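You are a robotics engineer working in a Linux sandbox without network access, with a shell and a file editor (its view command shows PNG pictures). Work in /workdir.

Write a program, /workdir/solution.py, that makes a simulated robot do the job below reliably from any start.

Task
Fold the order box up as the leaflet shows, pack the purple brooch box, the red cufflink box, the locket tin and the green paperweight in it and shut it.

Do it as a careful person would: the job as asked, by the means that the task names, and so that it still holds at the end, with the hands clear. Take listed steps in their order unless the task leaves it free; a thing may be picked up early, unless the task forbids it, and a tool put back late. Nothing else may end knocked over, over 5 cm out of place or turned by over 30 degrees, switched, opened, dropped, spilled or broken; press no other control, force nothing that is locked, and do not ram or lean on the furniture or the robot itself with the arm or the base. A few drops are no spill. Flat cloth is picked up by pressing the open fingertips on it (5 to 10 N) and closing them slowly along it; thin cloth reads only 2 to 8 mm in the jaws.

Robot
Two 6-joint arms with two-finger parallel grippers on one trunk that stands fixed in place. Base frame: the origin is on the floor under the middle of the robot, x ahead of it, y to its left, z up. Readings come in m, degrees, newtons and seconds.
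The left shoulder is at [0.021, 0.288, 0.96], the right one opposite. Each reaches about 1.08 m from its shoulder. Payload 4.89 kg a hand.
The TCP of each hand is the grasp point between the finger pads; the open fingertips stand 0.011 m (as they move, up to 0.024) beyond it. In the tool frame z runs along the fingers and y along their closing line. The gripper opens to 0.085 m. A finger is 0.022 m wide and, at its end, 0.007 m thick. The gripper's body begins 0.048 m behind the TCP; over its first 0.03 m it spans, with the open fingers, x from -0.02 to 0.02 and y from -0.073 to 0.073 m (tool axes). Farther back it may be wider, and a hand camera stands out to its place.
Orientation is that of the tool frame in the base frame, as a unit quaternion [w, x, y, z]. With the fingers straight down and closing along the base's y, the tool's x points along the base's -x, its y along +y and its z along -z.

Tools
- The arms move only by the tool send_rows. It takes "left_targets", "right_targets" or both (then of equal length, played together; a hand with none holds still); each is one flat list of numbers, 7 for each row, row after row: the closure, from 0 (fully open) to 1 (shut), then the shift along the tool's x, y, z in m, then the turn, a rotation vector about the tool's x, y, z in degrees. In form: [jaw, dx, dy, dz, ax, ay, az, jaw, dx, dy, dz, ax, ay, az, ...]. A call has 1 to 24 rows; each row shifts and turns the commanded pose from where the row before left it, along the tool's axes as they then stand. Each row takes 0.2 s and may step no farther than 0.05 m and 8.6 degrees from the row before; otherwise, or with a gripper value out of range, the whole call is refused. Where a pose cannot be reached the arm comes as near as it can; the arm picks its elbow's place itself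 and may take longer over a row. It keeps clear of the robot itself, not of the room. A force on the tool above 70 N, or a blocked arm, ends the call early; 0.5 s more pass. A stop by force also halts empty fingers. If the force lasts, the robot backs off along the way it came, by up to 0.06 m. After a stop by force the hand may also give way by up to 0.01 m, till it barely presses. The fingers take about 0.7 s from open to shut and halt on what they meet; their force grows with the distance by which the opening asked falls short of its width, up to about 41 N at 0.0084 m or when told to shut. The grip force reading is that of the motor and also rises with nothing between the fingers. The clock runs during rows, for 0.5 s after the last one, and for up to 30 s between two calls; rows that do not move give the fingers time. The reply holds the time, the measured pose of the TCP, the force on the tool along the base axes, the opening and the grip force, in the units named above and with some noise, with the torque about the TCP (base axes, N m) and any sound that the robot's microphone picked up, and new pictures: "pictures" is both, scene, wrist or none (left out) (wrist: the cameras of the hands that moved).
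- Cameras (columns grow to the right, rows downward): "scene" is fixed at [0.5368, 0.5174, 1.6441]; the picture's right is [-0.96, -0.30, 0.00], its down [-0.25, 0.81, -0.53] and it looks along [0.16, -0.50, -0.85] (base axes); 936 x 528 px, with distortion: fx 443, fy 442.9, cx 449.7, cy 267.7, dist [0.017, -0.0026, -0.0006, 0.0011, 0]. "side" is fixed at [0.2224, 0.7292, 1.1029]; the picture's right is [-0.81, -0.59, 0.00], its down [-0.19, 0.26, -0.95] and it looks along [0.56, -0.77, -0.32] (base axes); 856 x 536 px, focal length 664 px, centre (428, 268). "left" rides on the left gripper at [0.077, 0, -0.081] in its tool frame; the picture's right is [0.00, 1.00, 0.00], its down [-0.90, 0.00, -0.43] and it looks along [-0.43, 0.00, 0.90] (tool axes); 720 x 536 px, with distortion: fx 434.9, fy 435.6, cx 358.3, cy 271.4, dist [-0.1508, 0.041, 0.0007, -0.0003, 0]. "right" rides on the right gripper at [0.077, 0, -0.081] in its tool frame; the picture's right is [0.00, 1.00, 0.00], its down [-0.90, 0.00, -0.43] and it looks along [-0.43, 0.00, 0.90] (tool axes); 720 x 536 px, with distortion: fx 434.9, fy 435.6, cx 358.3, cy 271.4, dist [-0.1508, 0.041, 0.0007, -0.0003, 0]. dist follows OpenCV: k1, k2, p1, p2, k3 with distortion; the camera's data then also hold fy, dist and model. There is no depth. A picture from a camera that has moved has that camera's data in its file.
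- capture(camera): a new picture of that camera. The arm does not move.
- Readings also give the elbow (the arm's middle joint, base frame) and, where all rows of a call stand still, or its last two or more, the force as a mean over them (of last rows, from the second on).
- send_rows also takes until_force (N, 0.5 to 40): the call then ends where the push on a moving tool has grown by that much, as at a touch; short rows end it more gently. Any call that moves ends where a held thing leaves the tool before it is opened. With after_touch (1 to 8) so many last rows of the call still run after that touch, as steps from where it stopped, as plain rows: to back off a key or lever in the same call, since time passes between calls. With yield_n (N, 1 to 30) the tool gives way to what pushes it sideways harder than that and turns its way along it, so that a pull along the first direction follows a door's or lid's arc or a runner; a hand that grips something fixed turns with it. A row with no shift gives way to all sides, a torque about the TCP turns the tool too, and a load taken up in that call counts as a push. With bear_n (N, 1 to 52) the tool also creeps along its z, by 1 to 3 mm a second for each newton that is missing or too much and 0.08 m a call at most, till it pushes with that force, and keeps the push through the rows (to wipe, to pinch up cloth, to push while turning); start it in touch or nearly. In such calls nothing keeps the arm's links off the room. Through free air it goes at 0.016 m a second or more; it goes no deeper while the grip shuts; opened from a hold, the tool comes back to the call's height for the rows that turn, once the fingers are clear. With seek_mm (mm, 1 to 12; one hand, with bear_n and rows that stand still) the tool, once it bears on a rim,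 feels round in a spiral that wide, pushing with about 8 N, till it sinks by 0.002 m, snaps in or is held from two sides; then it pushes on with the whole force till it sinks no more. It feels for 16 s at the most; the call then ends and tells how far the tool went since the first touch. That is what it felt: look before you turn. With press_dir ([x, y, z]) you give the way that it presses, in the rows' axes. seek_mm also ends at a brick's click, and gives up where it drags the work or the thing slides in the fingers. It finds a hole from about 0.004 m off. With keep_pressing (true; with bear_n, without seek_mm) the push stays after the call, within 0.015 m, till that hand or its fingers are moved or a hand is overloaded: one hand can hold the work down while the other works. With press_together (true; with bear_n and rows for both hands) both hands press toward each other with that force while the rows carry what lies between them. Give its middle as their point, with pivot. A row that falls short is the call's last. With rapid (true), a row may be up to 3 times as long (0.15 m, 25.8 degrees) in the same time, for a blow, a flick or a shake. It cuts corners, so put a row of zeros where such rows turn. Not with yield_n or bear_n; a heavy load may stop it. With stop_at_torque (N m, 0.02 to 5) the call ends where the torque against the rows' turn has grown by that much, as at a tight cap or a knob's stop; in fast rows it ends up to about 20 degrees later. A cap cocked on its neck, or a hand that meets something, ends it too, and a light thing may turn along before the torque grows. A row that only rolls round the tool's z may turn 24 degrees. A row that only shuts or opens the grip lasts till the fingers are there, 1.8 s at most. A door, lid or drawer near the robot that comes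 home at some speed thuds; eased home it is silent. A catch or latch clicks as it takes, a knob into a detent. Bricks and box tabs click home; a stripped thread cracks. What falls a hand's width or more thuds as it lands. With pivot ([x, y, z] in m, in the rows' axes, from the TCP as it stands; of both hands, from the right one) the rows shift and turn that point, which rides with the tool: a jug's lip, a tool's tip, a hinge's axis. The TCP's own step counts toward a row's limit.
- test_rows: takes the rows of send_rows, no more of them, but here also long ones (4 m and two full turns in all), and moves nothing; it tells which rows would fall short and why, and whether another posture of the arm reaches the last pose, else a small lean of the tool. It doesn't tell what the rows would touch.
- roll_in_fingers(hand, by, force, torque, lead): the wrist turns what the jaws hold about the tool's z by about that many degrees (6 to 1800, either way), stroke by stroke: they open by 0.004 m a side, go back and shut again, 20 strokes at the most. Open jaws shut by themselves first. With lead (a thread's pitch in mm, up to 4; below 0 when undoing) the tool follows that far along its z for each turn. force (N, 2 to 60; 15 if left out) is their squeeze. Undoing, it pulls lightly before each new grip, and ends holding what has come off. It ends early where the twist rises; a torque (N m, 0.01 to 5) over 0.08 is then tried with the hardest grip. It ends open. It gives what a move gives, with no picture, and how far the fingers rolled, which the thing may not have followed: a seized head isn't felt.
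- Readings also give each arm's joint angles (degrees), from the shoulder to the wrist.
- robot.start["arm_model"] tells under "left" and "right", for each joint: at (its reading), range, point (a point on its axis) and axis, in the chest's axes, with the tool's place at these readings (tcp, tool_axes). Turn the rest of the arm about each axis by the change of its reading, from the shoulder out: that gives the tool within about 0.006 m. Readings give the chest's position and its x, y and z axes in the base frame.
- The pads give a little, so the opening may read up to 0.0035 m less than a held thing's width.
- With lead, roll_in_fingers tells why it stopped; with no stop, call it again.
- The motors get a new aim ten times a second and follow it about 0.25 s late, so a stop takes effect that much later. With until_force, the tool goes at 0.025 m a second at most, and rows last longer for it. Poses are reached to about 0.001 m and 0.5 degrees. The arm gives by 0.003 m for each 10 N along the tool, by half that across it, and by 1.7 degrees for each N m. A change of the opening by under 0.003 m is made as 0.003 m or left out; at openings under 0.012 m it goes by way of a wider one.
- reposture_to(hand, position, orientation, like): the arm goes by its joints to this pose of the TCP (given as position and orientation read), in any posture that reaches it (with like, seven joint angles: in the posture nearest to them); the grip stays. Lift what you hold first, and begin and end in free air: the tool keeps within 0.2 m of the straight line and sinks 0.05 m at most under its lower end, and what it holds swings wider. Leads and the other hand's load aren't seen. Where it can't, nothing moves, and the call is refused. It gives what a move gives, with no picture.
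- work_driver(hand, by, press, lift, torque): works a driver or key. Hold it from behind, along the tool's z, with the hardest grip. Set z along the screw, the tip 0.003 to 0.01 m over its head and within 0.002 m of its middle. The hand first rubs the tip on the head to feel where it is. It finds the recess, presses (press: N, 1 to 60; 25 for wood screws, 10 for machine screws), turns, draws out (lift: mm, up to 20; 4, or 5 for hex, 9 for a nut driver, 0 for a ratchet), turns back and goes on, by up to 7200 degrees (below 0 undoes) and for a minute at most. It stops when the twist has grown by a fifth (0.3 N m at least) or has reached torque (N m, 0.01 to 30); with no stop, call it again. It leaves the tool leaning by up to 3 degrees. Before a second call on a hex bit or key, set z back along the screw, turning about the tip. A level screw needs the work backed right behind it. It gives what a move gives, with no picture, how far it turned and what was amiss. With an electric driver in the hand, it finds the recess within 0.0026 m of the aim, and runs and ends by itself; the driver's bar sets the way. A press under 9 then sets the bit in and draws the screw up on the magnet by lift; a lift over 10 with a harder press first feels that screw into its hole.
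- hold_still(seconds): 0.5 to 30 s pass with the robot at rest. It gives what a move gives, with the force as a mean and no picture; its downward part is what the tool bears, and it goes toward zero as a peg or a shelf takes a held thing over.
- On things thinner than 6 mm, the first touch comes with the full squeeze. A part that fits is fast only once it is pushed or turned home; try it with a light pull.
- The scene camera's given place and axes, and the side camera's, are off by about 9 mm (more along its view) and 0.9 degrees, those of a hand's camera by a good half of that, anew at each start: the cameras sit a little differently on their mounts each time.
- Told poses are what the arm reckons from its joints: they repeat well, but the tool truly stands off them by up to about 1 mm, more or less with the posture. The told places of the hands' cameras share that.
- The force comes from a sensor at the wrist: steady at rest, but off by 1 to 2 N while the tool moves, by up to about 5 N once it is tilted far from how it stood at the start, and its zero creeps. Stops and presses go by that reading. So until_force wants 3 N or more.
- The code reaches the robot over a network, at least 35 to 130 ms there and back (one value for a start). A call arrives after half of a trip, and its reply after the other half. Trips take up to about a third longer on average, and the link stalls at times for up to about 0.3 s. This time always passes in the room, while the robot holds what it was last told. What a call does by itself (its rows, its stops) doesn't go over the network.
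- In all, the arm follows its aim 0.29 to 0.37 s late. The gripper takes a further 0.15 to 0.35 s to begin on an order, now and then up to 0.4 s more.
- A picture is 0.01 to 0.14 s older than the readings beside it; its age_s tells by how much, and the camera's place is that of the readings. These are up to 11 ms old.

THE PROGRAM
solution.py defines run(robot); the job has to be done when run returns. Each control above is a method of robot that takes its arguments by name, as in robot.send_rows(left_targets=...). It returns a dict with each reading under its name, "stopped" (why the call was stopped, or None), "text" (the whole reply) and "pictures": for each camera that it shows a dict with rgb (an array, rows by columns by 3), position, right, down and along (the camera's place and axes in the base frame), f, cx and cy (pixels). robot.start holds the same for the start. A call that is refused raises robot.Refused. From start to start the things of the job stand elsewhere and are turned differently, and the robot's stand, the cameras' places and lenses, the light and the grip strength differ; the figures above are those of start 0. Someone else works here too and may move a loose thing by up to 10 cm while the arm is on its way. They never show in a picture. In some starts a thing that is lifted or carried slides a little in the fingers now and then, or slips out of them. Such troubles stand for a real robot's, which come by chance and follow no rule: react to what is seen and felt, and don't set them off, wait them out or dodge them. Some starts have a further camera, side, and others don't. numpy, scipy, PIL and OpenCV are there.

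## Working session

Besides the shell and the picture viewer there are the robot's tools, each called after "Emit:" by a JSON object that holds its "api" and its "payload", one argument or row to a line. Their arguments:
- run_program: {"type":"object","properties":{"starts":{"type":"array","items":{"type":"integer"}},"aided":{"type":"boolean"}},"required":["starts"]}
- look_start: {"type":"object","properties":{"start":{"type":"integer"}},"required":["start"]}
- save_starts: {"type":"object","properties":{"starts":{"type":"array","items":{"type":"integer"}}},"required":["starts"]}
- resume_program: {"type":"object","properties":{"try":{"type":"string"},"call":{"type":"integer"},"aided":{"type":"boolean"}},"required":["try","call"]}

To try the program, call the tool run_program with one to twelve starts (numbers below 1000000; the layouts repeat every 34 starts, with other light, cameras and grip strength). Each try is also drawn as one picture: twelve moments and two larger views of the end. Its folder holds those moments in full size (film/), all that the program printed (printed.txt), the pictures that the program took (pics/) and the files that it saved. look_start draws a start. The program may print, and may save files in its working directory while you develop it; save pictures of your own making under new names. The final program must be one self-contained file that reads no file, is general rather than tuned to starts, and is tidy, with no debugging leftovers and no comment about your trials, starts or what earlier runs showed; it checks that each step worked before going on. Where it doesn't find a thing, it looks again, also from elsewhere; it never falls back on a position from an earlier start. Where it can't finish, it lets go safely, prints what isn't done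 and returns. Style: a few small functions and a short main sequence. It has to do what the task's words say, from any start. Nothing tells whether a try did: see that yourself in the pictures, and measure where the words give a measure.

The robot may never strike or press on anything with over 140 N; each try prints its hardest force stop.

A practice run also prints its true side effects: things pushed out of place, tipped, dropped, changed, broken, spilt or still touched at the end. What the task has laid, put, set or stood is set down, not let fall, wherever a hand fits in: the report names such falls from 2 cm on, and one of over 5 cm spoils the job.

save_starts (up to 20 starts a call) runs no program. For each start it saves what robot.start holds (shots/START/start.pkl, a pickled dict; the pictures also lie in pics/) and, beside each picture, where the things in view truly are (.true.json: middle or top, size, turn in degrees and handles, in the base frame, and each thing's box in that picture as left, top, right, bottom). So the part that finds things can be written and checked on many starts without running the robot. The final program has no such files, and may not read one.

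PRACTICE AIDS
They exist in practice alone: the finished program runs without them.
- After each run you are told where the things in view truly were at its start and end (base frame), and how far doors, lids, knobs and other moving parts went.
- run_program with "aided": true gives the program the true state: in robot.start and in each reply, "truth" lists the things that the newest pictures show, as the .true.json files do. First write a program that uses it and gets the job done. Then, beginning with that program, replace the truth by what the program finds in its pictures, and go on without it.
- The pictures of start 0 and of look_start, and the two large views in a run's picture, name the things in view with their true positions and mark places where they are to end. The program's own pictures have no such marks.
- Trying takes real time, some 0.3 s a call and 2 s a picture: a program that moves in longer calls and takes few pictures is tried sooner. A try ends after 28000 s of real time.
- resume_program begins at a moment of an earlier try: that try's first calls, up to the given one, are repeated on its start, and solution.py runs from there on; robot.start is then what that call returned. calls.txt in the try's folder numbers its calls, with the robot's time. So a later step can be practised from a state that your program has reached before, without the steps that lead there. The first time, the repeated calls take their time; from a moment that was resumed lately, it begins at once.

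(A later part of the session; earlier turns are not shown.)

View /workdir/runs/055_start202/film.png

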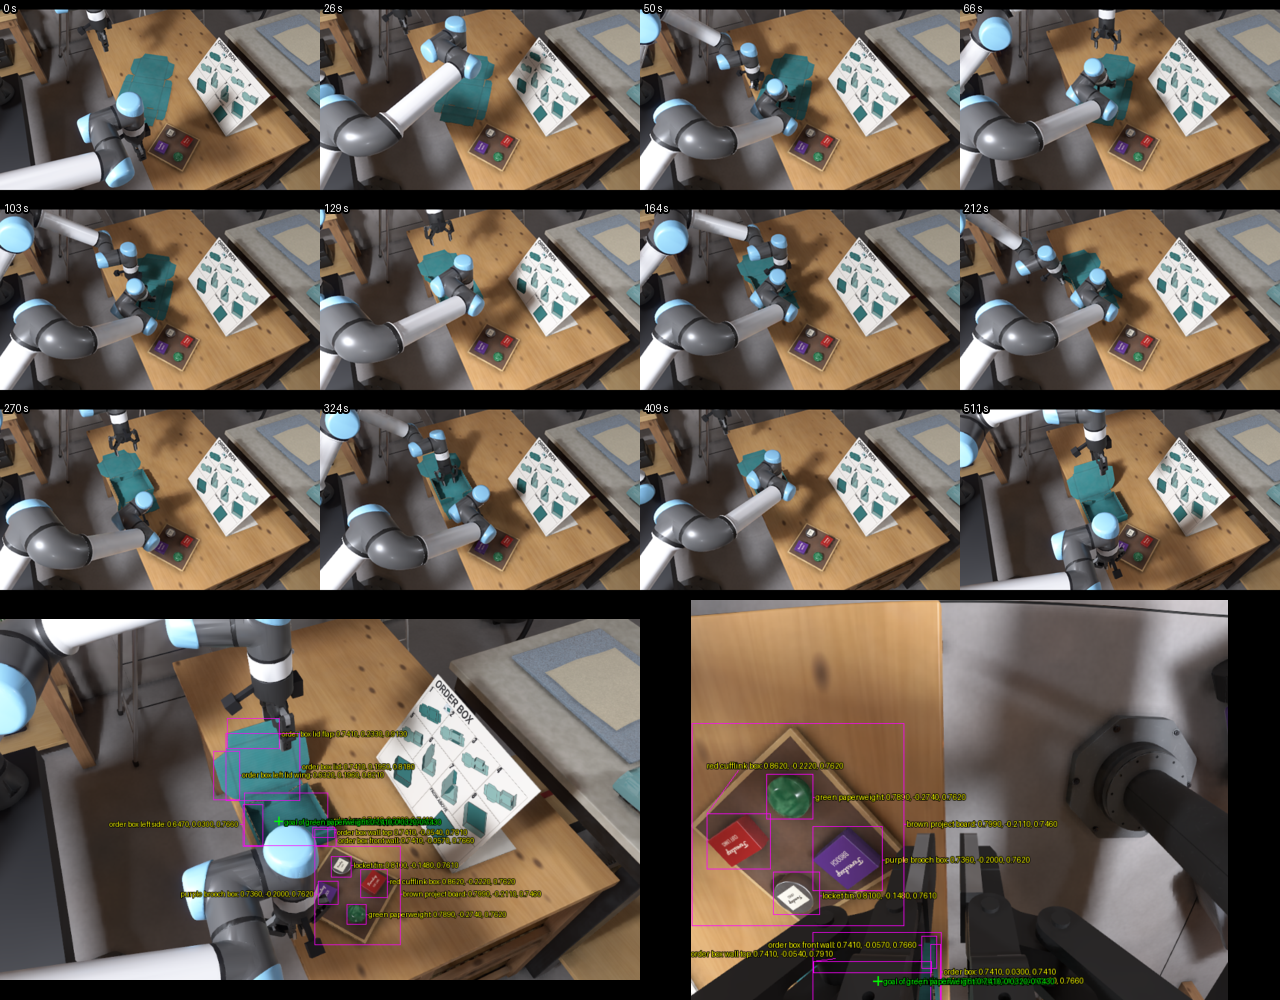

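View /workdir/runs/055_start203/film.png

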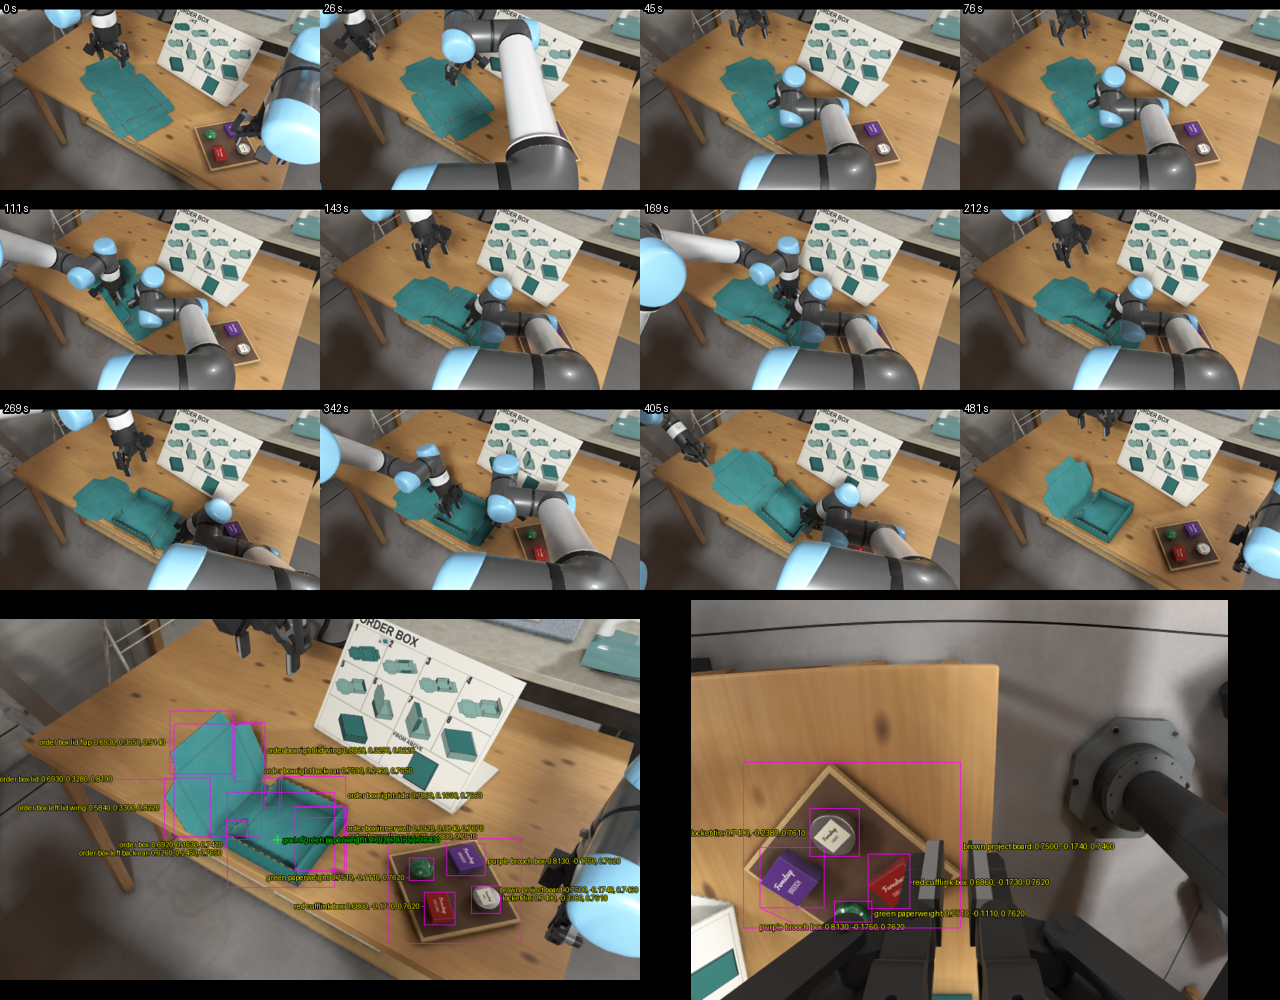

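```bash
cd /workdir && wc -l src/* && cat src/a_head.py src/b_rig.py src/d_box.py
```

```text
  124 src/a_head.py
  130 src/b_rig.py
  129 src/c_cam.py
  109 src/d_box.py
  128 src/e_look.py
  110 src/e_place.py
  249 src/f_fold.py
  105 src/g_pack.py
   74 src/h_shut.py
   25 src/y_main.py
   11 src/z_run.py
 1194 total
"""Folds the order box, packs the four things in it and shuts it.

Lengths are in mm and heights count from the table top. In the box's frame u runs across
the blank, away from the robot, and v along it, from the front wall to the lid.
"""
import re
from collections import namedtuple
from contextlib import contextmanager, suppress
from dataclasses import dataclass, field, replace

import cv2
import numpy as np
from scipy.ndimage import map_coordinates
from scipy.optimize import least_squares
from scipy.spatial.transform import Rotation

HANDS = ("left", "right")
UP = np.array([0.0, 0.0, 1.0])
TABLE = np.array([0.0, 0.0, 740.0])
SHOULDER = {"left": np.array([60.0, 420.0, 220.0]), "right": np.array([60.0, -420.0, 220.0])}
CAMERA_MOUNT = np.array([77.0, 0.0, -81.0])
SIGHT = np.array([-0.29, 0.0, 0.96])


class Trouble(Exception):
    """A move was stopped, or something is not as it has to be."""


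# ---------------------------------------------------------------- geometry

Way = namedtuple("Way", "point axes gap step")


def heading(degrees):
    return np.array([np.cos(np.radians(degrees)), np.sin(np.radians(degrees))])


def turn(axis, degrees):
    return cv2.Rodrigues(np.radians(np.multiply(axis, degrees, dtype=float)))[0]


def leaning(degrees, toward):
    return turn((*heading(toward + 90), 0), degrees)


def wrapped(degrees, period=360):
    return (degrees + period / 2) % period - period / 2


def finger_length(gap):
    """How far the fingertips stand beyond the TCP at this opening."""
    return np.sqrt(57.2 ** 2 - (gap / 2 - 5.7) ** 2) - 32.7


def hand_shape(way):
    """The corners of convex shapes round the two fingers and the gripper's body."""
    tip = finger_length(way.gap) + 5
    profile = ((-5, -50), (-5, tip), (14, tip), (40, -25))
    finger = np.array([(x, way.gap / 2 + y, z) for x in (-15, 15) for y, z in profile])
    body = np.array([(x, y, z) for x in (-35, 35) for y in (-50, 50) for z in (-50, -200)])
    return [way.point + part @ way.axes.T for part in (finger, finger * (1, -1, 1), body)]


@dataclass
class Frame:
    """A level frame on the table."""
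    x: float
    y: float
    yaw: float

    @property
    def axes(self):
        return turn(UP, self.yaw)

    def at(self, x, y, yaw, **changes):
        return replace(self, x=x, y=y, yaw=yaw, **changes)

    def __call__(self, u, v, z=0):
        return self.axes @ (u, v, z) + (self.x, self.y, 0)

    def local(self, point):
        return (point - self(0, 0)) @ self.axes

    def tool(self, roll=0, lean=0, toward=-90):
        """Fingers down, closing along v at roll 0, the hand leaning toward a heading."""
        return self.axes @ leaning(lean, toward) @ turn(UP, roll) @ np.diag([-1, 1, -1])

    def way(self, u, v, z, axes, gap=0, step=45, spot=(0, 0)):
        """The pose that puts a spot of the fingertips (off their middle along the tool's x, y) at u, v, z."""
        return Way(self(u, v, z) - axes @ (*spot, finger_length(gap)), axes, gap, step)

    def off(self, other):
        """How far apart the two frames are within 150 mm of their origins."""
        return np.hypot(self.x - other.x, self.y - other.y) + 2.6 * abs(wrapped(self.yaw - other.yaw))


BASE = Frame(0, 0, 0)
PARK = {"left": BASE.way(600, 520, 220, BASE.tool(0)), "right": BASE.way(620, -330, 200, BASE.tool(90))}


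def reach(hand, way):
    """By how much upper arm and forearm, 817 mm together, get to the wrist with some bend left."""
    fingers = way.axes[:, 2]
    wrist = way.point - 242 * fingers - SHOULDER[hand]
    swing = np.arctan2(wrist[1], wrist[0]) + np.arcsin(134 / np.hypot(*wrist[:2])) * np.sign(SHOULDER[hand][1])
    plane = np.array([(np.cos(swing), np.sin(swing), 0), UP])
    out, up = plane @ fingers
    return 810 - np.linalg.norm(plane @ wrist - 100 * np.array([-up, out]) / np.hypot(out, up))


def first(choices, trouble):
    for choice in choices:
        return choice
    raise Trouble(trouble)


def viewpoint(hand, target, axes, distance, gap=85):
    """A pose in reach, leaning as little as may be, from which the camera sees the target clear of the fingers."""
    homeward = np.degrees(np.arctan2(*(SHOULDER[hand] - target)[1::-1]))
    leaned = (leaning(lean, homeward) @ axes for lean in range(0, 50, 6))
    ways = (Way(target - axes @ (distance * SIGHT + CAMERA_MOUNT), axes, gap, 45) for axes in leaned)
    return first((way for way in ways if reach(hand, way) > 10), "a view is out of reach")


# ---------------------------------------------------------------- the robot

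class Rig:
    """Moves the hands through lists of poses and takes pictures."""

    def __init__(self, robot):
        self.robot = robot
        self.reply = robot.hold_still(seconds=0.5)
        self.aim = {hand: self.pose(hand) for hand in HANDS}
        self.mount = {hand: np.zeros(6) for hand in HANDS}
        self.gain = {hand: np.ones(3, np.float32) for hand in HANDS}

    def pose(self, hand):
        w, x, y, z = self.reply[hand + "_orientation"]
        point = np.multiply(self.reply[hand + "_position"], 1000) - TABLE
        return Way(point, Rotation.from_quat([x, y, z, w]).as_matrix(), self.gap(hand), 45)

    def gap(self, hand):
        return float(np.clip(self.reply[hand + "_finger_gap"] * 1000, 0, 85))

    def tip(self, hand):
        pose = self.pose(hand)
        return pose.point + pose.axes[:, 2] * finger_length(pose.gap)

    def force(self, hand):
        return np.array(self.reply.get(hand + "_mean force", self.reply[hand + "_force"]))

    def bears(self, hand):
        return self.force(hand)[2] > 15

    def wait(self, seconds):
        self.reply = self.robot.hold_still(seconds=seconds)

    def picture(self, hand):
        picture = dict(self.robot.capture(camera=hand)["pictures"][hand])
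        picture["rgb"] = picture["rgb"] * self.gain[hand]
        picture["position"] = np.multiply(picture["position"], 1000) - TABLE
        picture["axes"] = np.column_stack([picture["right"], picture["down"], picture["along"]])
        picture["hands"] = [part for side in HANDS for part in hand_shape(self.pose(side))[:2 + (side != hand)]]
        return remounted(picture, self.mount[hand])

    def raised(self, hand, height=80):
        """The hand's aim, lifted straight up until the fingertips are at this height."""
        aim = self.aim[hand]
        tip = aim.point[2] + aim.axes[2, 2] * finger_length(aim.gap)
        return aim._replace(point=aim.point + UP * max(0, height - tip), step=45)

    def divided(self, hand, ways):
        """One pose for each row on the straight lines through these poses."""
        last, rows = self.aim[hand], []
        for way in ways:
            shift = way.point - last.point
            spin = Rotation.from_matrix(last.axes.T @ way.axes).as_rotvec(degrees=True)
            roll = np.diff([np.degrees(np.arctan2(*-axes[1::-1, 0])) for axes in (last.axes, way.axes)])[0]
            if abs(roll) > 120 and roll * spin[2] > 0:  # the wrist can't turn the camera through straight ahead
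                spin *= 1 - 360 / np.linalg.norm(spin)
            count = int(np.ceil(max(1, np.linalg.norm(shift) / way.step - 1e-6, np.linalg.norm(spin) / 8.4)))
            rows += [Way(last.point + shift * k / count, last.axes @ turn(spin, k / count), way.gap, 49)
                     for k in range(1, count + 1)]
            last = way
        return rows

    def targets(self, hand, rows):
        numbers = []
        for row in rows:
            last, self.aim[hand] = self.aim[hand], row
            numbers += [1 - row.gap / 85, *(row.point - last.point) @ last.axes / 1000,
                        *Rotation.from_matrix(last.axes.T @ row.axes).as_rotvec(degrees=True)]
        return [float(number) for number in numbers]

    def move(self, left=(), right=(), **options):
        """Plays the poses; tells whether a touch asked for with until_force ended them."""
        plan = {hand: ways for hand, ways in zip(HANDS, (left, right)) if len(ways)}
        for _ in range(20):
            plan = {hand: self.divided(hand, ways) for hand, ways in plan.items()}
            length = max(map(len, plan.values()))
            plan = {hand: rows + rows[-1:] * (length - len(rows)) for hand, rows in plan.items()}
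            rows = {hand + "_targets": self.targets(hand, plan[hand][:24]) for hand in plan}
            self.reply = self.robot.send_rows(pictures="none", **rows, **options)
            stop, done = self.reply["stopped"] or "", 24
            if "out of reach" in self.reply["text"]:
                stop = stop or "a pose is out of reach"
            if stop:  # it resets what both hands were told, also a hand's push on the card
                plan = {hand: plan.get(hand, [self.aim[hand]] * length) for hand in HANDS}
                self.aim = {hand: self.pose(hand)._replace(gap=self.aim[hand].gap) for hand in HANDS}
                if "left the tool" in stop:  # the callers tell a loss by the fingers' gap
                    done = int(re.search(r"row (\d+)", stop).group(1)) - 1
                elif "until_force" in options and "limit" not in stop and "reach" not in stop:
                    return True
                else:
                    raise Trouble(stop)
            if done >= length:
                return False
            plan = {hand: rows[done:] for hand, rows in plan.items()}
        raise Trouble("the move does not come to its end")

    def go(self, hand, *ways, **options):
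        return self.move(**{hand: ways}, **options)

    def travel(self, height=80, **goals):
        """Lifts the hands clear of the walls and takes each to its pose."""
        plan = {hand: [self.raised(hand, height), way] for hand, way in goals.items()
                if np.linalg.norm(way.point - self.aim[hand].point) > 12
                or not np.allclose(way.axes, self.aim[hand].axes, atol=0.05)}
        if plan:
            self.move(**plan)
        for hand in plan:  # rows add up from the pose last told, so a small tilt of that grows to an offset
            if np.linalg.norm(self.pose(hand).point - self.aim[hand].point) > 1.3:
                self.aim[hand] = self.aim[hand]._replace(point=self.pose(hand).point)

    def let_go(self):
        """Sets down what is carried, opens the fingers and lifts the hands."""
        for hand in HANDS:
            aim, gap = self.aim[hand], self.gap(hand)
            with suppress(Trouble, self.robot.Refused):
                if gap > max(15, aim.gap + 5):
                    self.go(hand, aim._replace(point=aim.point - UP * self.tip(hand)[2], step=5), until_force=6)
                self.go(hand, *[self.aim[hand]._replace(gap=min(gap + 10, 85))] * 4)
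                self.go(hand, self.raised(hand, 130)._replace(step=15))

    @contextmanager
    def attempt(self):
        """Lets go where the work within runs into trouble, so that it can be looked at and tried again."""
        try:
            yield
        except Trouble as trouble:
            print(f"An attempt ended early: {trouble}")
            self.let_go()


# ---------------------------------------------------------------- the box and the things

def densely(corners, step=6):
    corners = np.array(corners, float)
    points = np.vstack([np.linspace(a, b, int(np.linalg.norm(b - a) / step) + 1, endpoint=False)
                        for a, b in zip(corners, np.roll(corners, -1, 0))])
    return np.column_stack([points, np.zeros(len(points))])


def blank_panels():
    """For each panel of the flat blank: its parent, a point on its crease, the way out from there, its outline.

    Floor and back wall both count their angles from the table, as the box can rest on either."""
    def across(*half):
        return densely(half + tuple((-u, v) for u, v in half[::-1]))

    panels = {
        "floor": (None, (0, 86.6), (0, -1), across((94.5, -86.6), (94.5, 86.6))),
        "front": ("floor", (0, -86.6), (0, -1), across((96, -86.6), (96, -135.5))),
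        "rim": ("front", (0, -135.5), (0, -1), across((92.5, -135.5), (92.5, -142.3))),
        "inner": ("rim", (0, -142.3), (0, -1), across((92.3, -142.3), (89, -189.5))),
        "back": (None, (0, 86.6), (0, 1), across((95, 86.6), (95, 135.6))),
        "lid": ("back", (0, 135.6), (0, 1), across((90.5, 135.6), (90.5, 298.7))),
        "flap": ("lid", (0, 298.7), (0, 1), across((85, 298.7), (74, 339.7))),
    }
    outlines = {
        "side": [(94.5, -83.2), (144, -83.2), (144, 83.2), (94.5, 83.2)],
        "front ear": [(98.5, -83.2), (142, -83.2), (142, -123), (132.5, -143.4), (98.5, -143.4)],
        "back ear": [(98.5, 83.2), (142, 83.2), (142, 120.5), (132.5, 140), (98.5, 140)],
        "wing": [(90, 142), (98.5, 144.5), (107.5, 150.8), (115, 159), (124, 173),
                 (131, 187.5), (131, 276.3), (90, 292.3)],
        "tab": [(34, -189.5), (71, -189.5), (66, -192.7), (38, -192.7)],
    }
    for end, s in ENDS.items():
        creases = {"side": ("floor", (s * 94.5, 0), (s, 0)), "wing": ("lid", (s * 90, 0), (s, 0)),
                   "front ear": (end + " side", (0, -83.2), (0, -1)), "back ear": (end + " side", (0, 83.2), (0, 1)),
                   "tab": ("inner", (0, 0), (0, 1))}
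        panels.update({f"{end} {name}": (*creases[name], densely(outlines[name]) * (s, 1, 1)) for name in creases})
    return panels


ENDS = {"near": -1, "far": 1}
PANELS = blank_panels()


@dataclass
class Box(Frame):
    """The order box, with the angle that each crease is folded to, and the table's edge and the tray beside it."""
    name, colour = "order box", "teal"
    cell, size, top, turns = 4, 390, 3, range(-180, 180, 6)
    folds: dict = field(default_factory=dict)
    table_edge: float = 0
    tray: np.ndarray = None

    def folded(self, folds):
        return replace(self, folds={**self.folds, **dict(folds)})

    def parts(self, eye):
        """Each panel's outline on the face that is turned to the eye."""
        placed, parts = {None: (self.axes, self(0, 0, 1.5))}, []
        for name, (parent, crease, out, outline) in PANELS.items():
            axes, origin = placed[parent]
            folded = axes @ turn((out[1], -out[0], 0), self.folds.get(name, 0))
            origin = origin + (axes - folded) @ (*crease, 0)
            placed[name] = folded, origin
            parts.append(outline @ folded.T + origin + 1.5 * folded[:, 2] * np.sign((eye - origin) @ folded[:, 2]))
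        return parts


@dataclass
class Thing(Frame):
    """A thing to pack, given by its outlines at some heights over its foot, with its place in the box."""
    name: str
    colour: str
    rings: list
    turns: range
    place: tuple
    foot: float = 12
    cell, size = 2, 70

    @property
    def top(self):
        return self.foot + self.rings[-1][0, 2]

    def width(self, bearing):
        """Its width along a heading of the base frame."""
        return np.ptp(self.rings[0][:, :2] @ heading(bearing - self.yaw))

    def parts(self, eye):
        return [np.vstack(self.rings) @ self.axes.T + self(0, 0, self.foot)]


def block(name, colour, length, width, height, place):
    outline = densely(np.array([(1, 1), (-1, 1), (-1, -1), (1, -1)]) * (length / 2, width / 2), 3)
    return Thing(*TRAY_SIDE, 0, name, colour, [outline, outline + UP * height], range(0, 180, 10), place)


def disc(name, colour, profile, place):
    circle = np.array([(*heading(angle), 0) for angle in range(0, 360, 6)])
    return Thing(*TRAY_SIDE, 0, name, colour, [circle * radius + UP * z for radius, z in profile], range(1), place)


TRAY_SIDE = (790, -200)
THINGS = (block("purple brooch box", "purple", 52, 52, 20, (-32, 35)),
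          block("red cufflink box", "red", 54, 40, 20, (-33, -27)),
          disc("locket tin", "silver", [(24.5, 0), (24.5, 19)], (34, -27)),
          disc("green paperweight", "green", [(23, 0), (23, 8), (17, 17), (6, 21)], (33, 35)))
```

```bash
cd /workdir && cat src/f_fold.py src/y_main.py src/z_run.py
```

```text
# ---------------------------------------------------------------- folding

def press(rig, hand, hover, brace, depth=25):
    """From a hover, pins the card to the table with the open fingertips, braced against a push to come."""
    lowest = hover.point[2] + hover.axes[2, 2] * finger_length(hover.gap) - 11 * abs(hover.axes[2, 0])
    touch = hover.point - UP * (lowest - 3)
    rig.go(hand, hover, hover._replace(point=touch + UP * 6), hover._replace(point=touch),
           hover._replace(point=touch + 4.5 * brace - (2, 0, depth), step=6))
    if not rig.bears(hand):
        raise Trouble("the hand does not bear on the card")


def beyond_pin(v):
    """Where to look so that the hand that pins the card at v hides little of it."""
    return np.clip(v + 70, -40, 170)


def pinned(rig, box, u, v, brace):
    """Pins the card at u, v with the right hand, and gives the box as it then lies."""
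    for _ in range(4):
        if "floor" in box.folds and not rig.bears("right"):
            box = righted(rig, box)
        box = placed(rig, box)
        rig.travel(left=lookout(box, beyond_pin(v)), right=holding(box, u, v))
        aimed, box = box, look(rig, box, beyond_pin(v))
        if box.off(aimed) < 15:
            with rig.attempt():
                rig.go("right", holding(box, u, v))
                press(rig, "right", holding(box, u, v, 15, 8), box.axes @ (*brace, 0))
            tipped = {"floor": 34, "back": 0} if "back" in box.folds else {}  # the lid goes down, the floor comes up
            aimed, box = box, look(rig, box.folded(tipped), beyond_pin(v))
            if box.off(aimed) < 10 and rig.bears("right"):
                return box
    raise Trouble("the box does not stay in its place")


def flank(box, crease, out, axes):
    """Poses of the shut fingers by how far out from a crease their flank is, and how high over it their tips are."""
    return lambda w, z, step=45: box.way(*(np.add(crease, np.multiply(out, w + 11))), z + 1.5, axes, 0, step)


def edge_grip(rig, hand, box, crease, out, length, axes, force):
    """Pushes the fingers' flank on a flat panel's edge, which friction then lets them lift.

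    Gives the flank's poses from the crease as felt, and the arc that lifts the edge."""
    at, outward = flank(box, crease, out, axes), box.axes @ (*out, 0)
    squeeze, sink = force / 3, 4.5 + max(0, 0.1 * force * outward[0])
    rig.go(hand, rig.raised(hand), at(length + 9, 90), at(length + 9, 8), *[at(length + 9, -3.5, 5)] * 4)
    idle = rig.force(hand)
    for _ in range(4):
        rig.go(hand, *[at(length - squeeze, -sink, 4)] * 3)
        push = (rig.force(hand) - idle) @ outward
        if push > 0.85 * force:
            break
        squeeze += np.clip((force - push) / 2, 2, 5)
    felt = np.clip((rig.tip(hand) - box(*crease)) @ outward - 10.2 - length, -4, 4)
    at = flank(box, np.add(crease, np.multiply(out, felt)), out, axes)
    arc = ((8, 1), (16, 1), (24, 1), (32, 0.9), (42, 0.6))
    return at, [at(*(length * heading(angle) - (share * (squeeze + felt), sink)), 3) for angle, share in arc]


def bend_up(rig, box, name, top, seconds=8):
    """Lifts a side, a wing or the flap from the table and bends it over to the angle top."""
    out = PANELS[name][2]
    length, radius, along = (49.5, 38, 10) if "side" in name else (41, 32, 192 * ("wing" in name))
    crease, axes = np.add(PANELS[name][1], (0, along)), box.tool(-90 * out[1])
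    if box.folds.get(name, 0) < 55:
        at, arc = edge_grip(rig, "left", box, crease, out, length, axes, 0.48 * length + 1)
    else:
        at = flank(box, crease, out, axes)
        w, z = length * heading(min(box.folds[name], 90)) + (10, -12)
        arc = [rig.raised("left"), at(w, 90), at(w, z, 20), at(w / 2, z, 6)]

    def on_face(angle, step):
        way = at(*(radius * heading(angle) + 1.5 * heading(angle - 90)), step)
        return way._replace(point=way.point + box.axes[:, 1] * 40 * ("wing" in name) * np.clip(angle / 45 - 2, 0, 1))

    over = np.linspace(90, top, int((top - 90) / 12) + 2)
    rig.go("left", *arc, on_face(70, 6), *(on_face(angle, 6) for angle in (90, 90, 90, *over, top, top)))
    rig.wait(seconds)
    clear = 8 if top > 120 else 35
    rig.go("left", *(on_face(angle, 15) for angle in np.linspace(top, 90, 4)),
           at(clear, length + 15, 20), at(clear, 90))


def on_ear(box, name, angle, z=None, off=0, step=45):
    """The shut fingers against the outer face of an ear that is folded in by this angle."""
    su, sv = ENDS[name.split()[0]], PANELS[name][2][1]
    u, v = (95.5, 83.2) + 40 * heading(angle + 90) + (12.5 + off) * heading(angle)
    axes = box.tool(su * sv * np.clip(angle, 0, 140), 14, sv * (90 + su * (angle - 90)))
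    return box.way(su * u, sv * v, z or np.interp(angle, (60, 115), (10, 22)), axes, 0, step)


def bend_in(rig, box, name, top, seconds):
    """Sweeps an ear of a standing side round to the angle top, the hand rolling along."""
    start = np.clip(box.folds[name] - 45, -45, 15)
    rig.go("left", rig.raised("left"), on_ear(box, name, start, 85), on_ear(box, name, start))
    sweep = np.linspace(start, top, int(top - start) // 8 + 1)
    rig.go("left", *(on_ear(box, name, angle) for angle in (*sweep, top, top)))
    rig.wait(seconds)
    rig.go("left", on_ear(box, name, top, 22, 8), on_ear(box, name, top, 90, 15, 20))


Fold = namedtuple("Fold", "bend hold top seconds rest least")
FOLDS = {
    "near side": Fold(bend_up, (20, -35), 162, 8, 91, 87),
    "far side": Fold(bend_up, (-16, -35), 164, 8, 91, 87),
    "far back ear": Fold(bend_in, (-10, -35), 166, 2, 92, 70),
    "near back ear": Fold(bend_in, (-10, -35), 166, 2, 92, 70),
    "far front ear": Fold(bend_in, (-35, -168), 164, 2, 90, 80),
    "near front ear": Fold(bend_in, (45, -168), 164, 2, 90, 80),
    "near wing": Fold(bend_up, (15, 165), 168, 8, 96, 90),
    "far wing": Fold(bend_up, (-15, 165), 168, 8, 96, 90),
    "flap": Fold(bend_up, (0, 175), 100, 0.5, 50, 38),
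}


def fold(rig, box, name):
    """Creases one panel, bending it well past the angle that it is to spring back to."""
    bend, (u, v), top, seconds, rest, least = FOLDS[name]
    for _ in range(4):
        box = pinned(rig, box, u, v, PANELS[name][2] if bend is bend_up else (0, 0))
        with rig.attempt():
            bend(rig, box, name, top, seconds)
        ears = {ear: -34 for ear, (parent, *_) in PANELS.items() if parent == name and "ear" in ear.split()}
        doubtful = [name] if bend is bend_up else [PANELS[name][0], name]
        seen = look(rig, box.folded({name: rest, **ears}), beyond_pin(v), *doubtful)
        if seen.folds[name] >= least:
            return seen.folded({name: min(seen.folds[name], rest + 2)})  # the outline does not show more
        top += 5 * (seen.folds[name] > least - 15)
        flat = bend is bend_up and seen.folds[name] < 55  # from above, a panel so low looks much like a flat one
        box = box.at(seen.x, seen.y, seen.yaw) if flat else seen
    raise Trouble(f"the {name} does not stay folded")


def square_sides(rig, box):
    """Nudges the sides upright, so that the front ears lie where the front wall takes them in."""
    sides = ["near side", "far side"]
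    for beyond in (0, 2, 4):
        if not rig.bears("right"):
            box = pinned(rig, box, 45, -168, (0, 0))
        with rig.attempt():
            for name in sides:
                at = flank(box, PANELS[name][1], PANELS[name][2], box.tool(0))
                rig.go("left", rig.raised("left"), at(22, 90), at(22, 23.5), at(6.5, 23.5, 8),
                       *[at(-beyond, 23.5, 3)] * 6, at(17, 23.5, 8), at(17, 90))
        box = look(rig, box.folded(dict.fromkeys(sides, 91)), -40, *sides)
        sides = [name for name in sides if box.folds[name] < 87.5]
        if not sides:
            return box
    raise Trouble("the sides do not stay upright")


def raise_front(rig, box):
    """Raises the front wall against the ears and bends its top over. Tells whether it is seen to stand."""
    at = flank(box, (0, -86.6), (0, -1), box.tool(90))
    if box.folds.get("front", 0) < 20:  # a first bend leaves the edge high enough for the fingers to get under it
        _, arc = edge_grip(rig, "right", box, (0, -135.5), (0, -1), 55, box.tool(90), 20)
        rig.go("right", *arc, at(113, 32, 10))
    up = [radius * heading(angle) - (3, 10)
          for angle, radius in ((6, 102), (15, 101), (25, 99.5), (35, 98), (50, 98), (65, 98), (80, 98))]
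    over = ((0, 88), (-15, 85), (-28, 76), (-37, 64), (-41, 53), (-43, 46), (-43, 39), (-42, 32))
    rig.go("right", at(113, 32), at(113, -0.5, 10), *(at(*point, 6) for point in (*up, *over) for _ in range(2)))
    rig.go("right", at(-42, 55, 15), at(-25, 80, 15), at(10, 90, 15), at(70, 90, 20), *[at(90, 110)] * 2)
    picture = segmented(rig.picture("right"), box.colour)
    standing, lying = box.folded({"front": 52, "rim": 52, "inner": 14}), box.folded({"front": 0, "rim": 0})
    return misfit(picture, standing) < misfit(picture, lying)


def rolling(box, v, z, lean, gap, step=7):
    """Poses of the right hand by where its rear finger's pad ends."""
    return box.way(0, v, z, box.tool(0, lean), gap, step, (0, -gap / 2))


def roll_front(rig, box):
    """Rolls the raised wall over the ears and pinches it shut. Tells whether it then is three plies thick."""
    down = ((-140, 50, 25, 42), (-110, 48, 25, 42), (-95, 44, 25, 42), (-88.5, 35, 25, 42), (-88.5, 34, 12, 42),
            (-88.5, 33, 0, 42), (-88.5, 27, 0, 36), (-88.5, 20, 0, 32), (-88.5, 14, 0, 32), (-88.5, 9, 0, 32),
            (-88.5, 4, 0, 32), (-88.5, 4, 0, 26), (-89, 4, 0, 20), (-89, 5, 0, 14), (-89, 6, 0, 8))
    rig.go("right", rolling(box, -215, 90, 25, 42, 45), rolling(box, -210, 50, 25, 42, 45),
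           *(rolling(box, *pose) for pose in down for _ in range(4)))
    rig.go("right", *[rolling(box, -89, 6, 0, 8)._replace(gap=0)] * 4)
    thickness = rig.gap("right")
    rig.go("right", *[front_wall(box, 7, thickness + 15)] * 4, front_wall(box, 70, thickness + 15),
           *[front_wall(box, 70, 0)] * 4)
    return 6 < thickness < 12


def seat_front(rig, box):
    """Presses the rolled wall home from above. Tells whether it stands at its height."""
    rig.go("right", front_wall(box, 54, 0), *[front_wall(box, 42, 0)._replace(step=3)] * 4)
    return 47 < rig.tip("right")[2] < 55


def close_front(rig, box):
    """Makes the double front wall, while the left hand pins the floor."""
    for _ in range(3):
        locked = False
        with rig.attempt():
            press(rig, "left", box.way(0, 40, 100, box.tool(-90, 20, 90), 50), -0.5 * box.axes[:, 1], 20)
            locked = raise_front(rig, box) and roll_front(rig, box) and seat_front(rig, box)
        rig.go("right", rig.raised("right", 110))
        rig.travel(left=lookout(box, -20), right=aside(box))
        doubtful = ["front"] if locked else ["front", "rim", "inner"]
        box = look(rig, box.folded(dict.fromkeys(("front", "rim", "inner"), 90 if locked else 50)), -20, *doubtful)
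        if locked and box.folds["front"] > 80:
            return box
    raise Trouble("the front wall does not lock over the ears")


def from_behind(box, v, z, lean, step=12):
    """Poses of the left hand, leaning back, by where the front corner of its shut fingers is."""
    return box.way(0, v, z, box.tool(-90, lean, 90), 0, step, (-11, 0))


def under_lid(box, radius, angle, lean, step=12):
    return from_behind(box, *((86.6, 1.5) + radius * heading(angle)), lean, step)


def raise_back(rig, box):
    """Creases the back wall upright. The right hand holds the box, and tilts it to let the left one under the lid."""
    rig.travel(left=from_behind(box, 390, 230, 20, 45), right=front_wall(box, 80, 30))
    rig.go("right", front_wall(box, 22, 30), *[front_wall(box, 22, 0)] * 4)
    if rig.gap("right") < 5:
        raise Trouble("the hand does not hold the front wall")
    tilts = [front_wall(box, 22, 0, tilt) for tilt in range(0, 31, 2)]
    rig.move(left=[from_behind(box, 390, 110, 45, 45)], right=tilts)
    rig.go("left", under_lid(box, 215, 26, 48, 25))
    rig.go("right", *tilts[::-1])
    up = ((205, 40, 48), (190, 50, 45), (180, 65, 45), (150, 75, 42),
          (110, 80, 38), (75, 85, 32), (65, 90, 30), (65, 94, 30))
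    rig.go("left", *(under_lid(box, *pose) for pose in up for _ in range(2)))
    rig.wait(8)
    rig.go("left", under_lid(box, 65, 70, 50), under_lid(box, 130, 50, 55), under_lid(box, 290, 30, 45, 25),
           from_behind(box, 370, 230, 20, 45))
    rig.go("right", *[front_wall(box, 22, 30)] * 4, front_wall(box, 80, 30), aside(box))


def fold_back(rig, box):
    for _ in range(3):
        box = placed(rig, box)
        with rig.attempt():
            raise_back(rig, box)
        box = look(rig, box.folded({"back": 41}), 60)
        if box.folds["back"] > 30:
            return box
    raise Trouble("the back wall does not stay up")


# ---------------------------------------------------------------- the job

def survey(rig):
    """The blank and the things as they lie."""
    box, pictures = calibrated(rig)
    things, picture = [], None
    for thing in THINGS:
        thing, picture = find(rig, "right", thing, picture)
        things.append(thing)
    return replace(box, table_edge=table_edge(pictures, box), tray=tray_rim(things)), things


def fold_body(rig, box):
    for name in ("near side", "far side", "far back ear", "near back ear", "far front ear", "near front ear"):
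        box = fold(rig, box, name)
    return close_front(rig, square_sides(rig, box))


def fold_lid(rig, box):
    box = fold_back(rig, box)
    for name in ("near wing", "far wing", "flap"):
        box = fold(rig, box, name)
    return righted(rig, box)


def run(robot):
    rig, left = Rig(robot), "folding the box, packing it and shutting it"
    try:
        box, things = survey(rig)
        box, left = fold_lid(rig, fold_body(rig, box)), "packing the box and shutting it"
        box, left = pack(rig, box, things), "shutting the box"
        shut(rig, box)
        print("The box is folded, packed and shut.")
    except (Trouble, robot.Refused) as trouble:
        rig.let_go()
        print(f"Stopped: {trouble}. Not done: {left}.")
```

```bash
cd /workdir && cat src/e_look.py src/e_place.py src/h_shut.py
```

```text
# ---------------------------------------------------------------- looking

def spotted(picture, body, within):
    """The body fitted to a picture, or None where it isn't within that distance of where it was."""
    def sought(warmth):
        view = segmented(picture, body.colour, warmth)
        roughly, _ = searched(view, body, within, body.turns)  # the outline depends on the place
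        return view, *searched(view, roughly, 32, body.turns)

    view, seen, score = max(map(sought, (0.96, 1.03, 1.1)), key=lambda result: result[-1])
    if score < 0.65:
        return None
    start = np.array([seen.x, seen.y, seen.yaw])
    return seen.at(*fitted(lambda values: [(view, seen.at(*values))], start, np.array([5, 5, 10])))


def find(rig, hand, body, picture=None):
    """Finds a body roughly: in the picture at hand, else from one place over the table after the other."""
    rows = sorted(range(-400, 401, 200), key=lambda y: abs(y - body.y))
    for y, roll in [(y, roll) for roll in (0, 90) for y in rows[:3]] + [(None, None)]:
        found = picture and spotted(picture, body, 500)
        if found:
            return found, picture
        if y is not None:
            rig.travel(**{hand: viewpoint(hand, BASE(790, y), BASE.tool(roll), 500)})
            picture = rig.picture(hand)
    raise Trouble(f"the {body.name} is not to be seen")


def balanced(rig, hand):
    """A picture of the blank. The camera's colour cast is taken out of it and of later ones, by the card's colour."""
    picture = segmented(rig.picture(hand), "teal")
    if picture["mask"].mean() > 0.05:
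        card = np.median(picture["rgb"][picture["mask"] > 0], 0)
        rig.gain[hand] *= CARD * card[1] / card
        picture["rgb"] *= CARD * card[1] / card
    return segmented(picture, "teal")


def calibrated(rig):
    """Finds the flat blank, and from it how the hands' cameras sit on their mounts. Also gives the pictures."""
    def views(values):
        mounts = {"left": values[3:9], "right": values[9:]}
        return [(remounted(picture, mounts[hand]), Box(*values[:3])) for hand, picture in taken]

    box = Box(790, 200, 0)
    for _ in range(3):
        rig.travel(**PARK)
        box, _ = find(rig, "left", box)
        taken = []
        shots = (("left", 60, (0,), 430), ("left", -70, (-90,), 300), ("left", 200, (90, 17, 90), 380),
                 ("right", -70, (90 - box.yaw,), 360), ("right", -70, (-box.yaw,), 330))
        for hand, v, axes, distance in shots:
            if hand == "right":
                rig.travel(left=PARK["left"])
            rig.travel(**{hand: viewpoint(hand, box(0, v), box.tool(*axes), distance)})
            taken.append((hand, balanced(rig, hand)))
            if len(taken) == 1:
                box, _ = searched(taken[0][1], box, 200, box.turns)
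        values = fitted(views, np.r_[box.x, box.y, box.yaw, np.zeros(12)], np.r_[30, 30, 10, ([5] * 3 + [0.6] * 3) * 2])
        if max(misfit(*view) for view in views(values)) < 0.012:
            rig.mount = {"left": values[3:9], "right": values[9:]}
            return Box(values[0], values[1], wrapped(values[2])), [picture for picture, _ in views(values)]
    raise Trouble("the views of the blank do not agree")


def table_edge(pictures, box):
    """The x at which the table's wood begins."""
    xs, ys, votes = np.arange(box.x, 400, -4), box.y + np.arange(-300, 400, 8), 0
    for picture in pictures:
        beside = (grown(picture["mask"], 20) & picture["ground"]) > 0
        hue, saturation, value = (tone / np.median(tone[beside]) for tone in tones(picture))
        wood = (abs(hue - 1) < 0.3) & (saturation > 0.8) & (value > 0.35)
        votes += from_above(picture, np.where(picture["mask"], 0, 2.0 * wood - 1), xs, ys).sum(0)
    return xs[np.argmax(np.cumsum(votes))]


def tray_rim(things):
    """The outline of the tray, whose corners lie 71 mm beyond the things."""
    points = np.array([(thing.x, thing.y) for thing in things])
    bearings = np.degrees(np.arctan2(*(points - points.mean(0)).T[::-1]))
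    return densely((points + 71 * heading(bearings).T)[np.argsort(bearings)])


def box_in(picture, box, doubtful):
    """The box fitted to a picture, with the angles of the doubtful creases."""
    def posed(values):
        return box.at(*values[:3]).folded(zip(doubtful, values[3:]))

    def cost(angle):
        surprise = abs(angle - hoped[name])
        return misfit(picture, box.folded({name: angle})) + 1e-3 * (surprise > 0) + 3e-5 * surprise

    hoped = {name: box.folds.get(name, 0) for name in doubtful}
    spread = np.array([10, 10, 3] + [2.5] * len(doubtful))
    for _ in range(2 if doubtful else 1):
        for name in doubtful:
            box = box.folded({name: min([*range(0, 141, 10), hoped[name]], key=cost)})
        start = np.array([box.x, box.y, box.yaw] + [box.folds[name] for name in doubtful], float)
        box = posed(fitted(lambda values: [(picture, posed(values))], start, spread))
    return box


def lookout(box, v):
    """Where the left camera looks at v from: straight above, from over the raised lid, or from beside the shut one."""
    if "lid" in box.folds:
        return viewpoint("left", box(0, 0, 40), box.tool(0, 35, 180), 360)
    return viewpoint("left", box(0, v), box.tool(90, 37 if "back" in box.folds and v < 100 else 17, 90), 380)


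def look(rig, box, v, *doubtful):
    """The box as the left camera sees it."""
    doubtful = [name for name in ("floor", "back") if name in box.folds] + list(doubtful)
    for _ in range(3):
        rig.travel(left=lookout(box, v))
        picture = segmented(rig.picture("left"), box.colour)
        seen = box_in(picture, box, doubtful)
        if misfit(picture, seen) > 0.03:
            seen = box_in(picture, searched(picture, box, 150, range(-45, 46, 3))[0], doubtful)
        if misfit(picture, seen) > 0.03:
            seen = box_in(picture, box, list(box.folds))
        if misfit(picture, seen) <= 0.03:
            return seen
        rig.travel(160, right=PARK["right"])
        box, _ = find(rig, "left", box)
    raise Trouble("the box does not look as it should")


# ---------------------------------------------------------------- sliding the box

def holding(box, u, v, z=75, step=45):
    """The right hand over a place at which it is to pin the card, leaning out of the left hand's way."""
    twist, slant = (15, 0.45) if v > 100 else (0, 0)  # the lid swings back as it goes down
    return box.way(u, v - slant * (z - 15), z, box.tool(90 - twist, 25, -90 - twist), 50, step)


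def aside(box):
    """The right hand, out of the left camera's way."""
    return box.way(0, -220, 110, box.tool(45), 60)


def near_wall(box, z, gap, tilt=0):
    """Poses of the left hand at the near side, with the floor tilted up about its back edge."""
    v, z = (86.6, 0) - 66.6 * heading(-tilt) + z * heading(90 - tilt)
    return box.way(-94.5, v, z, box.tool(90, tilt, 90), gap)


def front_wall(box, z, gap, tilt=0):
    """Poses of the right hand at the front wall, with the floor tilted up about its front edge."""
    v, z = (-88, 0) + 4.6 * heading(tilt) + z * heading(90 + tilt)
    return box.way(0, v, z, box.tool(0, tilt), gap)


def slack(box):
    """The least margin that the next folds have: in the hands' reach, from the tray and on the table."""
    inset = box.x - box.table_edge
    margins = [inset - 40, 115 - inset, 3 * (8 - abs(box.yaw))]
    if "front" in box.folds:
        lengths, left, right = [96] * 4, [box.way(151, 192, 90, box.tool(0))], [holding(box, 15, 180, 15)]
    elif "near side" in box.folds:
        lengths, right = [222, 194, 194, 145], [holding(box, 0, -35), box.way(0, -57, 64, box.tool(90))]
        left = [box.way(164, 10, 90, box.tool(0)),
                on_ear(box, "far front ear", -45, 85), on_ear(box, "far front ear", 30, 20)]
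    else:
        lengths, left, right = [185, 185, 185, 135], [], [holding(box, 20, -35)]
        margins = [abs(box(-136, 10)[0] - box.table_edge) - 18]  # where the two edges meet, the fingers push the table
    u, v, _ = box.local(box.tray).T
    margins.append(min(-v - np.interp(abs(u), (25, 45, 100, 150, 200), lengths + [-200])))
    return min(margins + [reach("left", way) for way in left] + [reach("right", way) for way in right])


def between(box, goal):
    places = np.linspace((box.x, box.y, box.yaw), (goal.x, goal.y, goal.yaw), int(box.off(goal) / 12) + 2)
    return [box.at(*place) for place in places]


def drag(rig, box, goal):
    """Draws the flat blank along under the left fingertips. It follows most of the way."""
    def on_floor(box, z, step=45):
        return box.way(0, 40, z, box.tool(0), 85, step)

    rig.travel(left=on_floor(box, 60), right=PARK["right"])
    rig.go("left", on_floor(box, 10), on_floor(box, -9, 4), *(on_floor(place, -9) for place in between(box, goal)),
           on_floor(goal, 10, 6), on_floor(goal, 60))
    return goal.at(*(0.3 * box(0, 0) + 0.7 * goal(0, 0))[:2], goal.yaw)


def slide(rig, box, goal):
    """Pinches a standing wall and slides the box along by it."""
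    hand, wall = ("right", front_wall) if "front" in box.folds else ("left", near_wall)
    rig.travel(**{**PARK, hand: wall(box, 75, 40)})
    rig.go(hand, wall(box, 18, 40), *[wall(box, 18, 0)] * 4)
    if rig.gap(hand) > 1:
        rig.go(hand, *(wall(place, 18, 0) for place in between(box, goal)))
        box = goal
    rig.go(hand, *[wall(box, 18, 36)] * 4, wall(box, 75, 36))
    rig.travel(right=aside(box))
    return box


def righted(rig, box):
    """The box on its floor. One that has stayed tipped onto its lid is lowered by a side wall."""
    if rig.bears("right"):
        rig.travel(right=holding(box, 0, 165))
    for _ in range(3):
        rig.travel(160, right=PARK["right"])
        box = look(rig, box, 20)
        tilt = box.folds.pop("floor")
        if tilt < 10:
            return box
        with rig.attempt():
            rig.go("left", near_wall(box, 90, 40, tilt), near_wall(box, 22, 40, tilt),
                   *[near_wall(box, 22, 0, tilt)] * 4)
            rig.go("left", *(near_wall(box, 22, 0, angle) for angle in np.linspace(tilt, 0, 12)),
                   *[near_wall(box, 22, 36)] * 4, near_wall(box, 75, 36))
        box = box.folded({"floor": 0, "back": 37})
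    raise Trouble("the box does not come down on its floor")


def placed(rig, box):
    """The box, brought to a place that suits the next folds unless it lies in one."""
    yaw, move, spare = (0, slide, 8) if "near side" in box.folds else (box.yaw, drag, 22)
    for _ in range(6):
        if slack(box) >= 0:
            return box
        places = (box.at(box.table_edge + inset, y, yaw) for inset in range(106, 30, -10) for y in range(30, 400, 5))
        goal = max(places, key=lambda place: min(slack(place), spare))
        if slack(box) > slack(goal) - 5:
            return box
        if "floor" in box.folds:
            box = righted(rig, box)
            continue
        with rig.attempt():
            box = move(rig, box, goal)
        box = look(rig, box, 40, *{"near side"} & set(box.folds))
    raise Trouble("the box does not follow the hand")


# ---------------------------------------------------------------- shutting

def on_lid(radius, angle, out=1.5):
    """v, z of a point on the lid's outer face, with the back wall upright and the lid open by this angle."""
    return (86.6, 50.5) + radius * heading(180 - angle) + out * heading(90 - angle)


def clamping(box, angle, lean, gap, step=8, radius=78):
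    """Poses of the left hand with one finger on the lid; the other, opened, backs the back wall."""
    radius, spot = (radius - 7, gap / 2) if angle < lean else (radius, gap / 2 + 7)
    return box.way(0, *on_lid(radius, angle), box.tool(0, lean, 90), gap, step, (0, -spot))


def from_front(box, v, z, lean=15, step=45):
    """Poses of the open right hand, leaning forward, by where the rear corners of its fingertips are."""
    return box.way(0, v, z, box.tool(90, lean), 60, step, (-11, 0))


def on_flap(bend, angle):
    return on_lid(163.1, angle, 0) + 29 * heading(180 - angle + bend) + 1.5 * heading(90 - angle + bend)


def lower_lid(rig, box):
    """Brings the lid over to just above the front wall, which the right hand keeps from sliding away."""
    start = min(box.folds["back"], 45) - 15
    rig.travel(left=from_behind(box, 370, 230, 20, 45), right=from_front(box, -110, 110, 37))
    rig.move(left=[under_lid(box, 280, start, 42, 45)],
             right=[from_front(box, -100, 32, 37), from_front(box, -88.5, 32, 37, 4)])
    rig.go("left", under_lid(box, 200, start + 2, 42, 20),
           *(under_lid(box, *pose) for pose in ((195, 38, 45), (190, 50, 45), (180, 65, 45), (160, 78, 42))),
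           *(from_behind(box, *on_lid(radius, angle), lean, 10)
             for radius, angle, lean in ((100, 90, 38), (90, 75, 30), (80, 60, 26), (78, 50, 26)) for _ in range(3)))
    rig.go("left", *(clamping(box, 50, 26, gap) for gap in range(0, 86, 5)))
    rig.go("left", *(clamping(box, angle, 28, 85) for angle in (35, 35, 35, 25, 25, 25, 21)),
           *[clamping(box, 21, 28, 76)] * 4)


def tuck_flap(rig, box):
    """Bends the flap in and keeps it so while the lid goes down, till it is behind the front wall."""
    rig.go("right", from_front(box, -125, 40, 37, 12), from_front(box, -125, 110),
           from_front(box, *on_flap(50, 22.5) + (-4, 6), 15, 6),
           *(from_front(box, *on_flap(bend, 22), 15, 4) for bend in (55, 65, 80, 100) for _ in range(3)))
    flap = ((102, 20), (103, 18), (104, 16), (104, 14), (104, 13), (104, 13))
    rig.move(left=[clamping(box, angle, angle + 8, 75) for angle in (19, 17, 15, 13, 12, 12)],
             right=[from_front(box, *on_flap(*pose)) for pose in flap])
    rig.move(left=[clamping(box, angle, angle + 9, 74) for angle in (11, 9, 8, 7, 7, 7)],
             right=[from_front(box, v, 60) for v in (-75, -78, -82, -88, -95, -100)])
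    rig.go("right", from_front(box, -120, 110))


def press_lid(rig, box):
    """Holds the lid down level till its creases have set, and takes the hands off."""
    rig.go("left", *[clamping(box, 0, 12, 73.5, 3)] * 3)
    rig.go("right", from_front(box, -50, 90, 20), from_front(box, -50, 68, 20), *[from_front(box, -50, 59, 20, 3)] * 3)
    rig.wait(10)
    rig.go("right", from_front(box, -55, 90, 20), from_front(box, -150, 120, 20))
    rig.go("left", *[clamping(box, 0, 12, 85)] * 3, clamping(box, 40, 12, 85), clamping(box, 70, 12, 85, 15, 130))


def shut(rig, box):
    rig.travel(right=aside(box))
    box = placed(rig, look(rig, box, 60))
    for _ in range(3):
        with rig.attempt():
            lower_lid(rig, box)
            tuck_flap(rig, box)
            press_lid(rig, box)
        rig.travel(right=PARK["right"])
        box = look(rig, box.folded({"back": 88, "lid": 92, "flap": 87}), 0, "lid")
        if box.folds["back"] + box.folds["lid"] > 175:
            return box
    raise Trouble("the lid does not stay shut")
```

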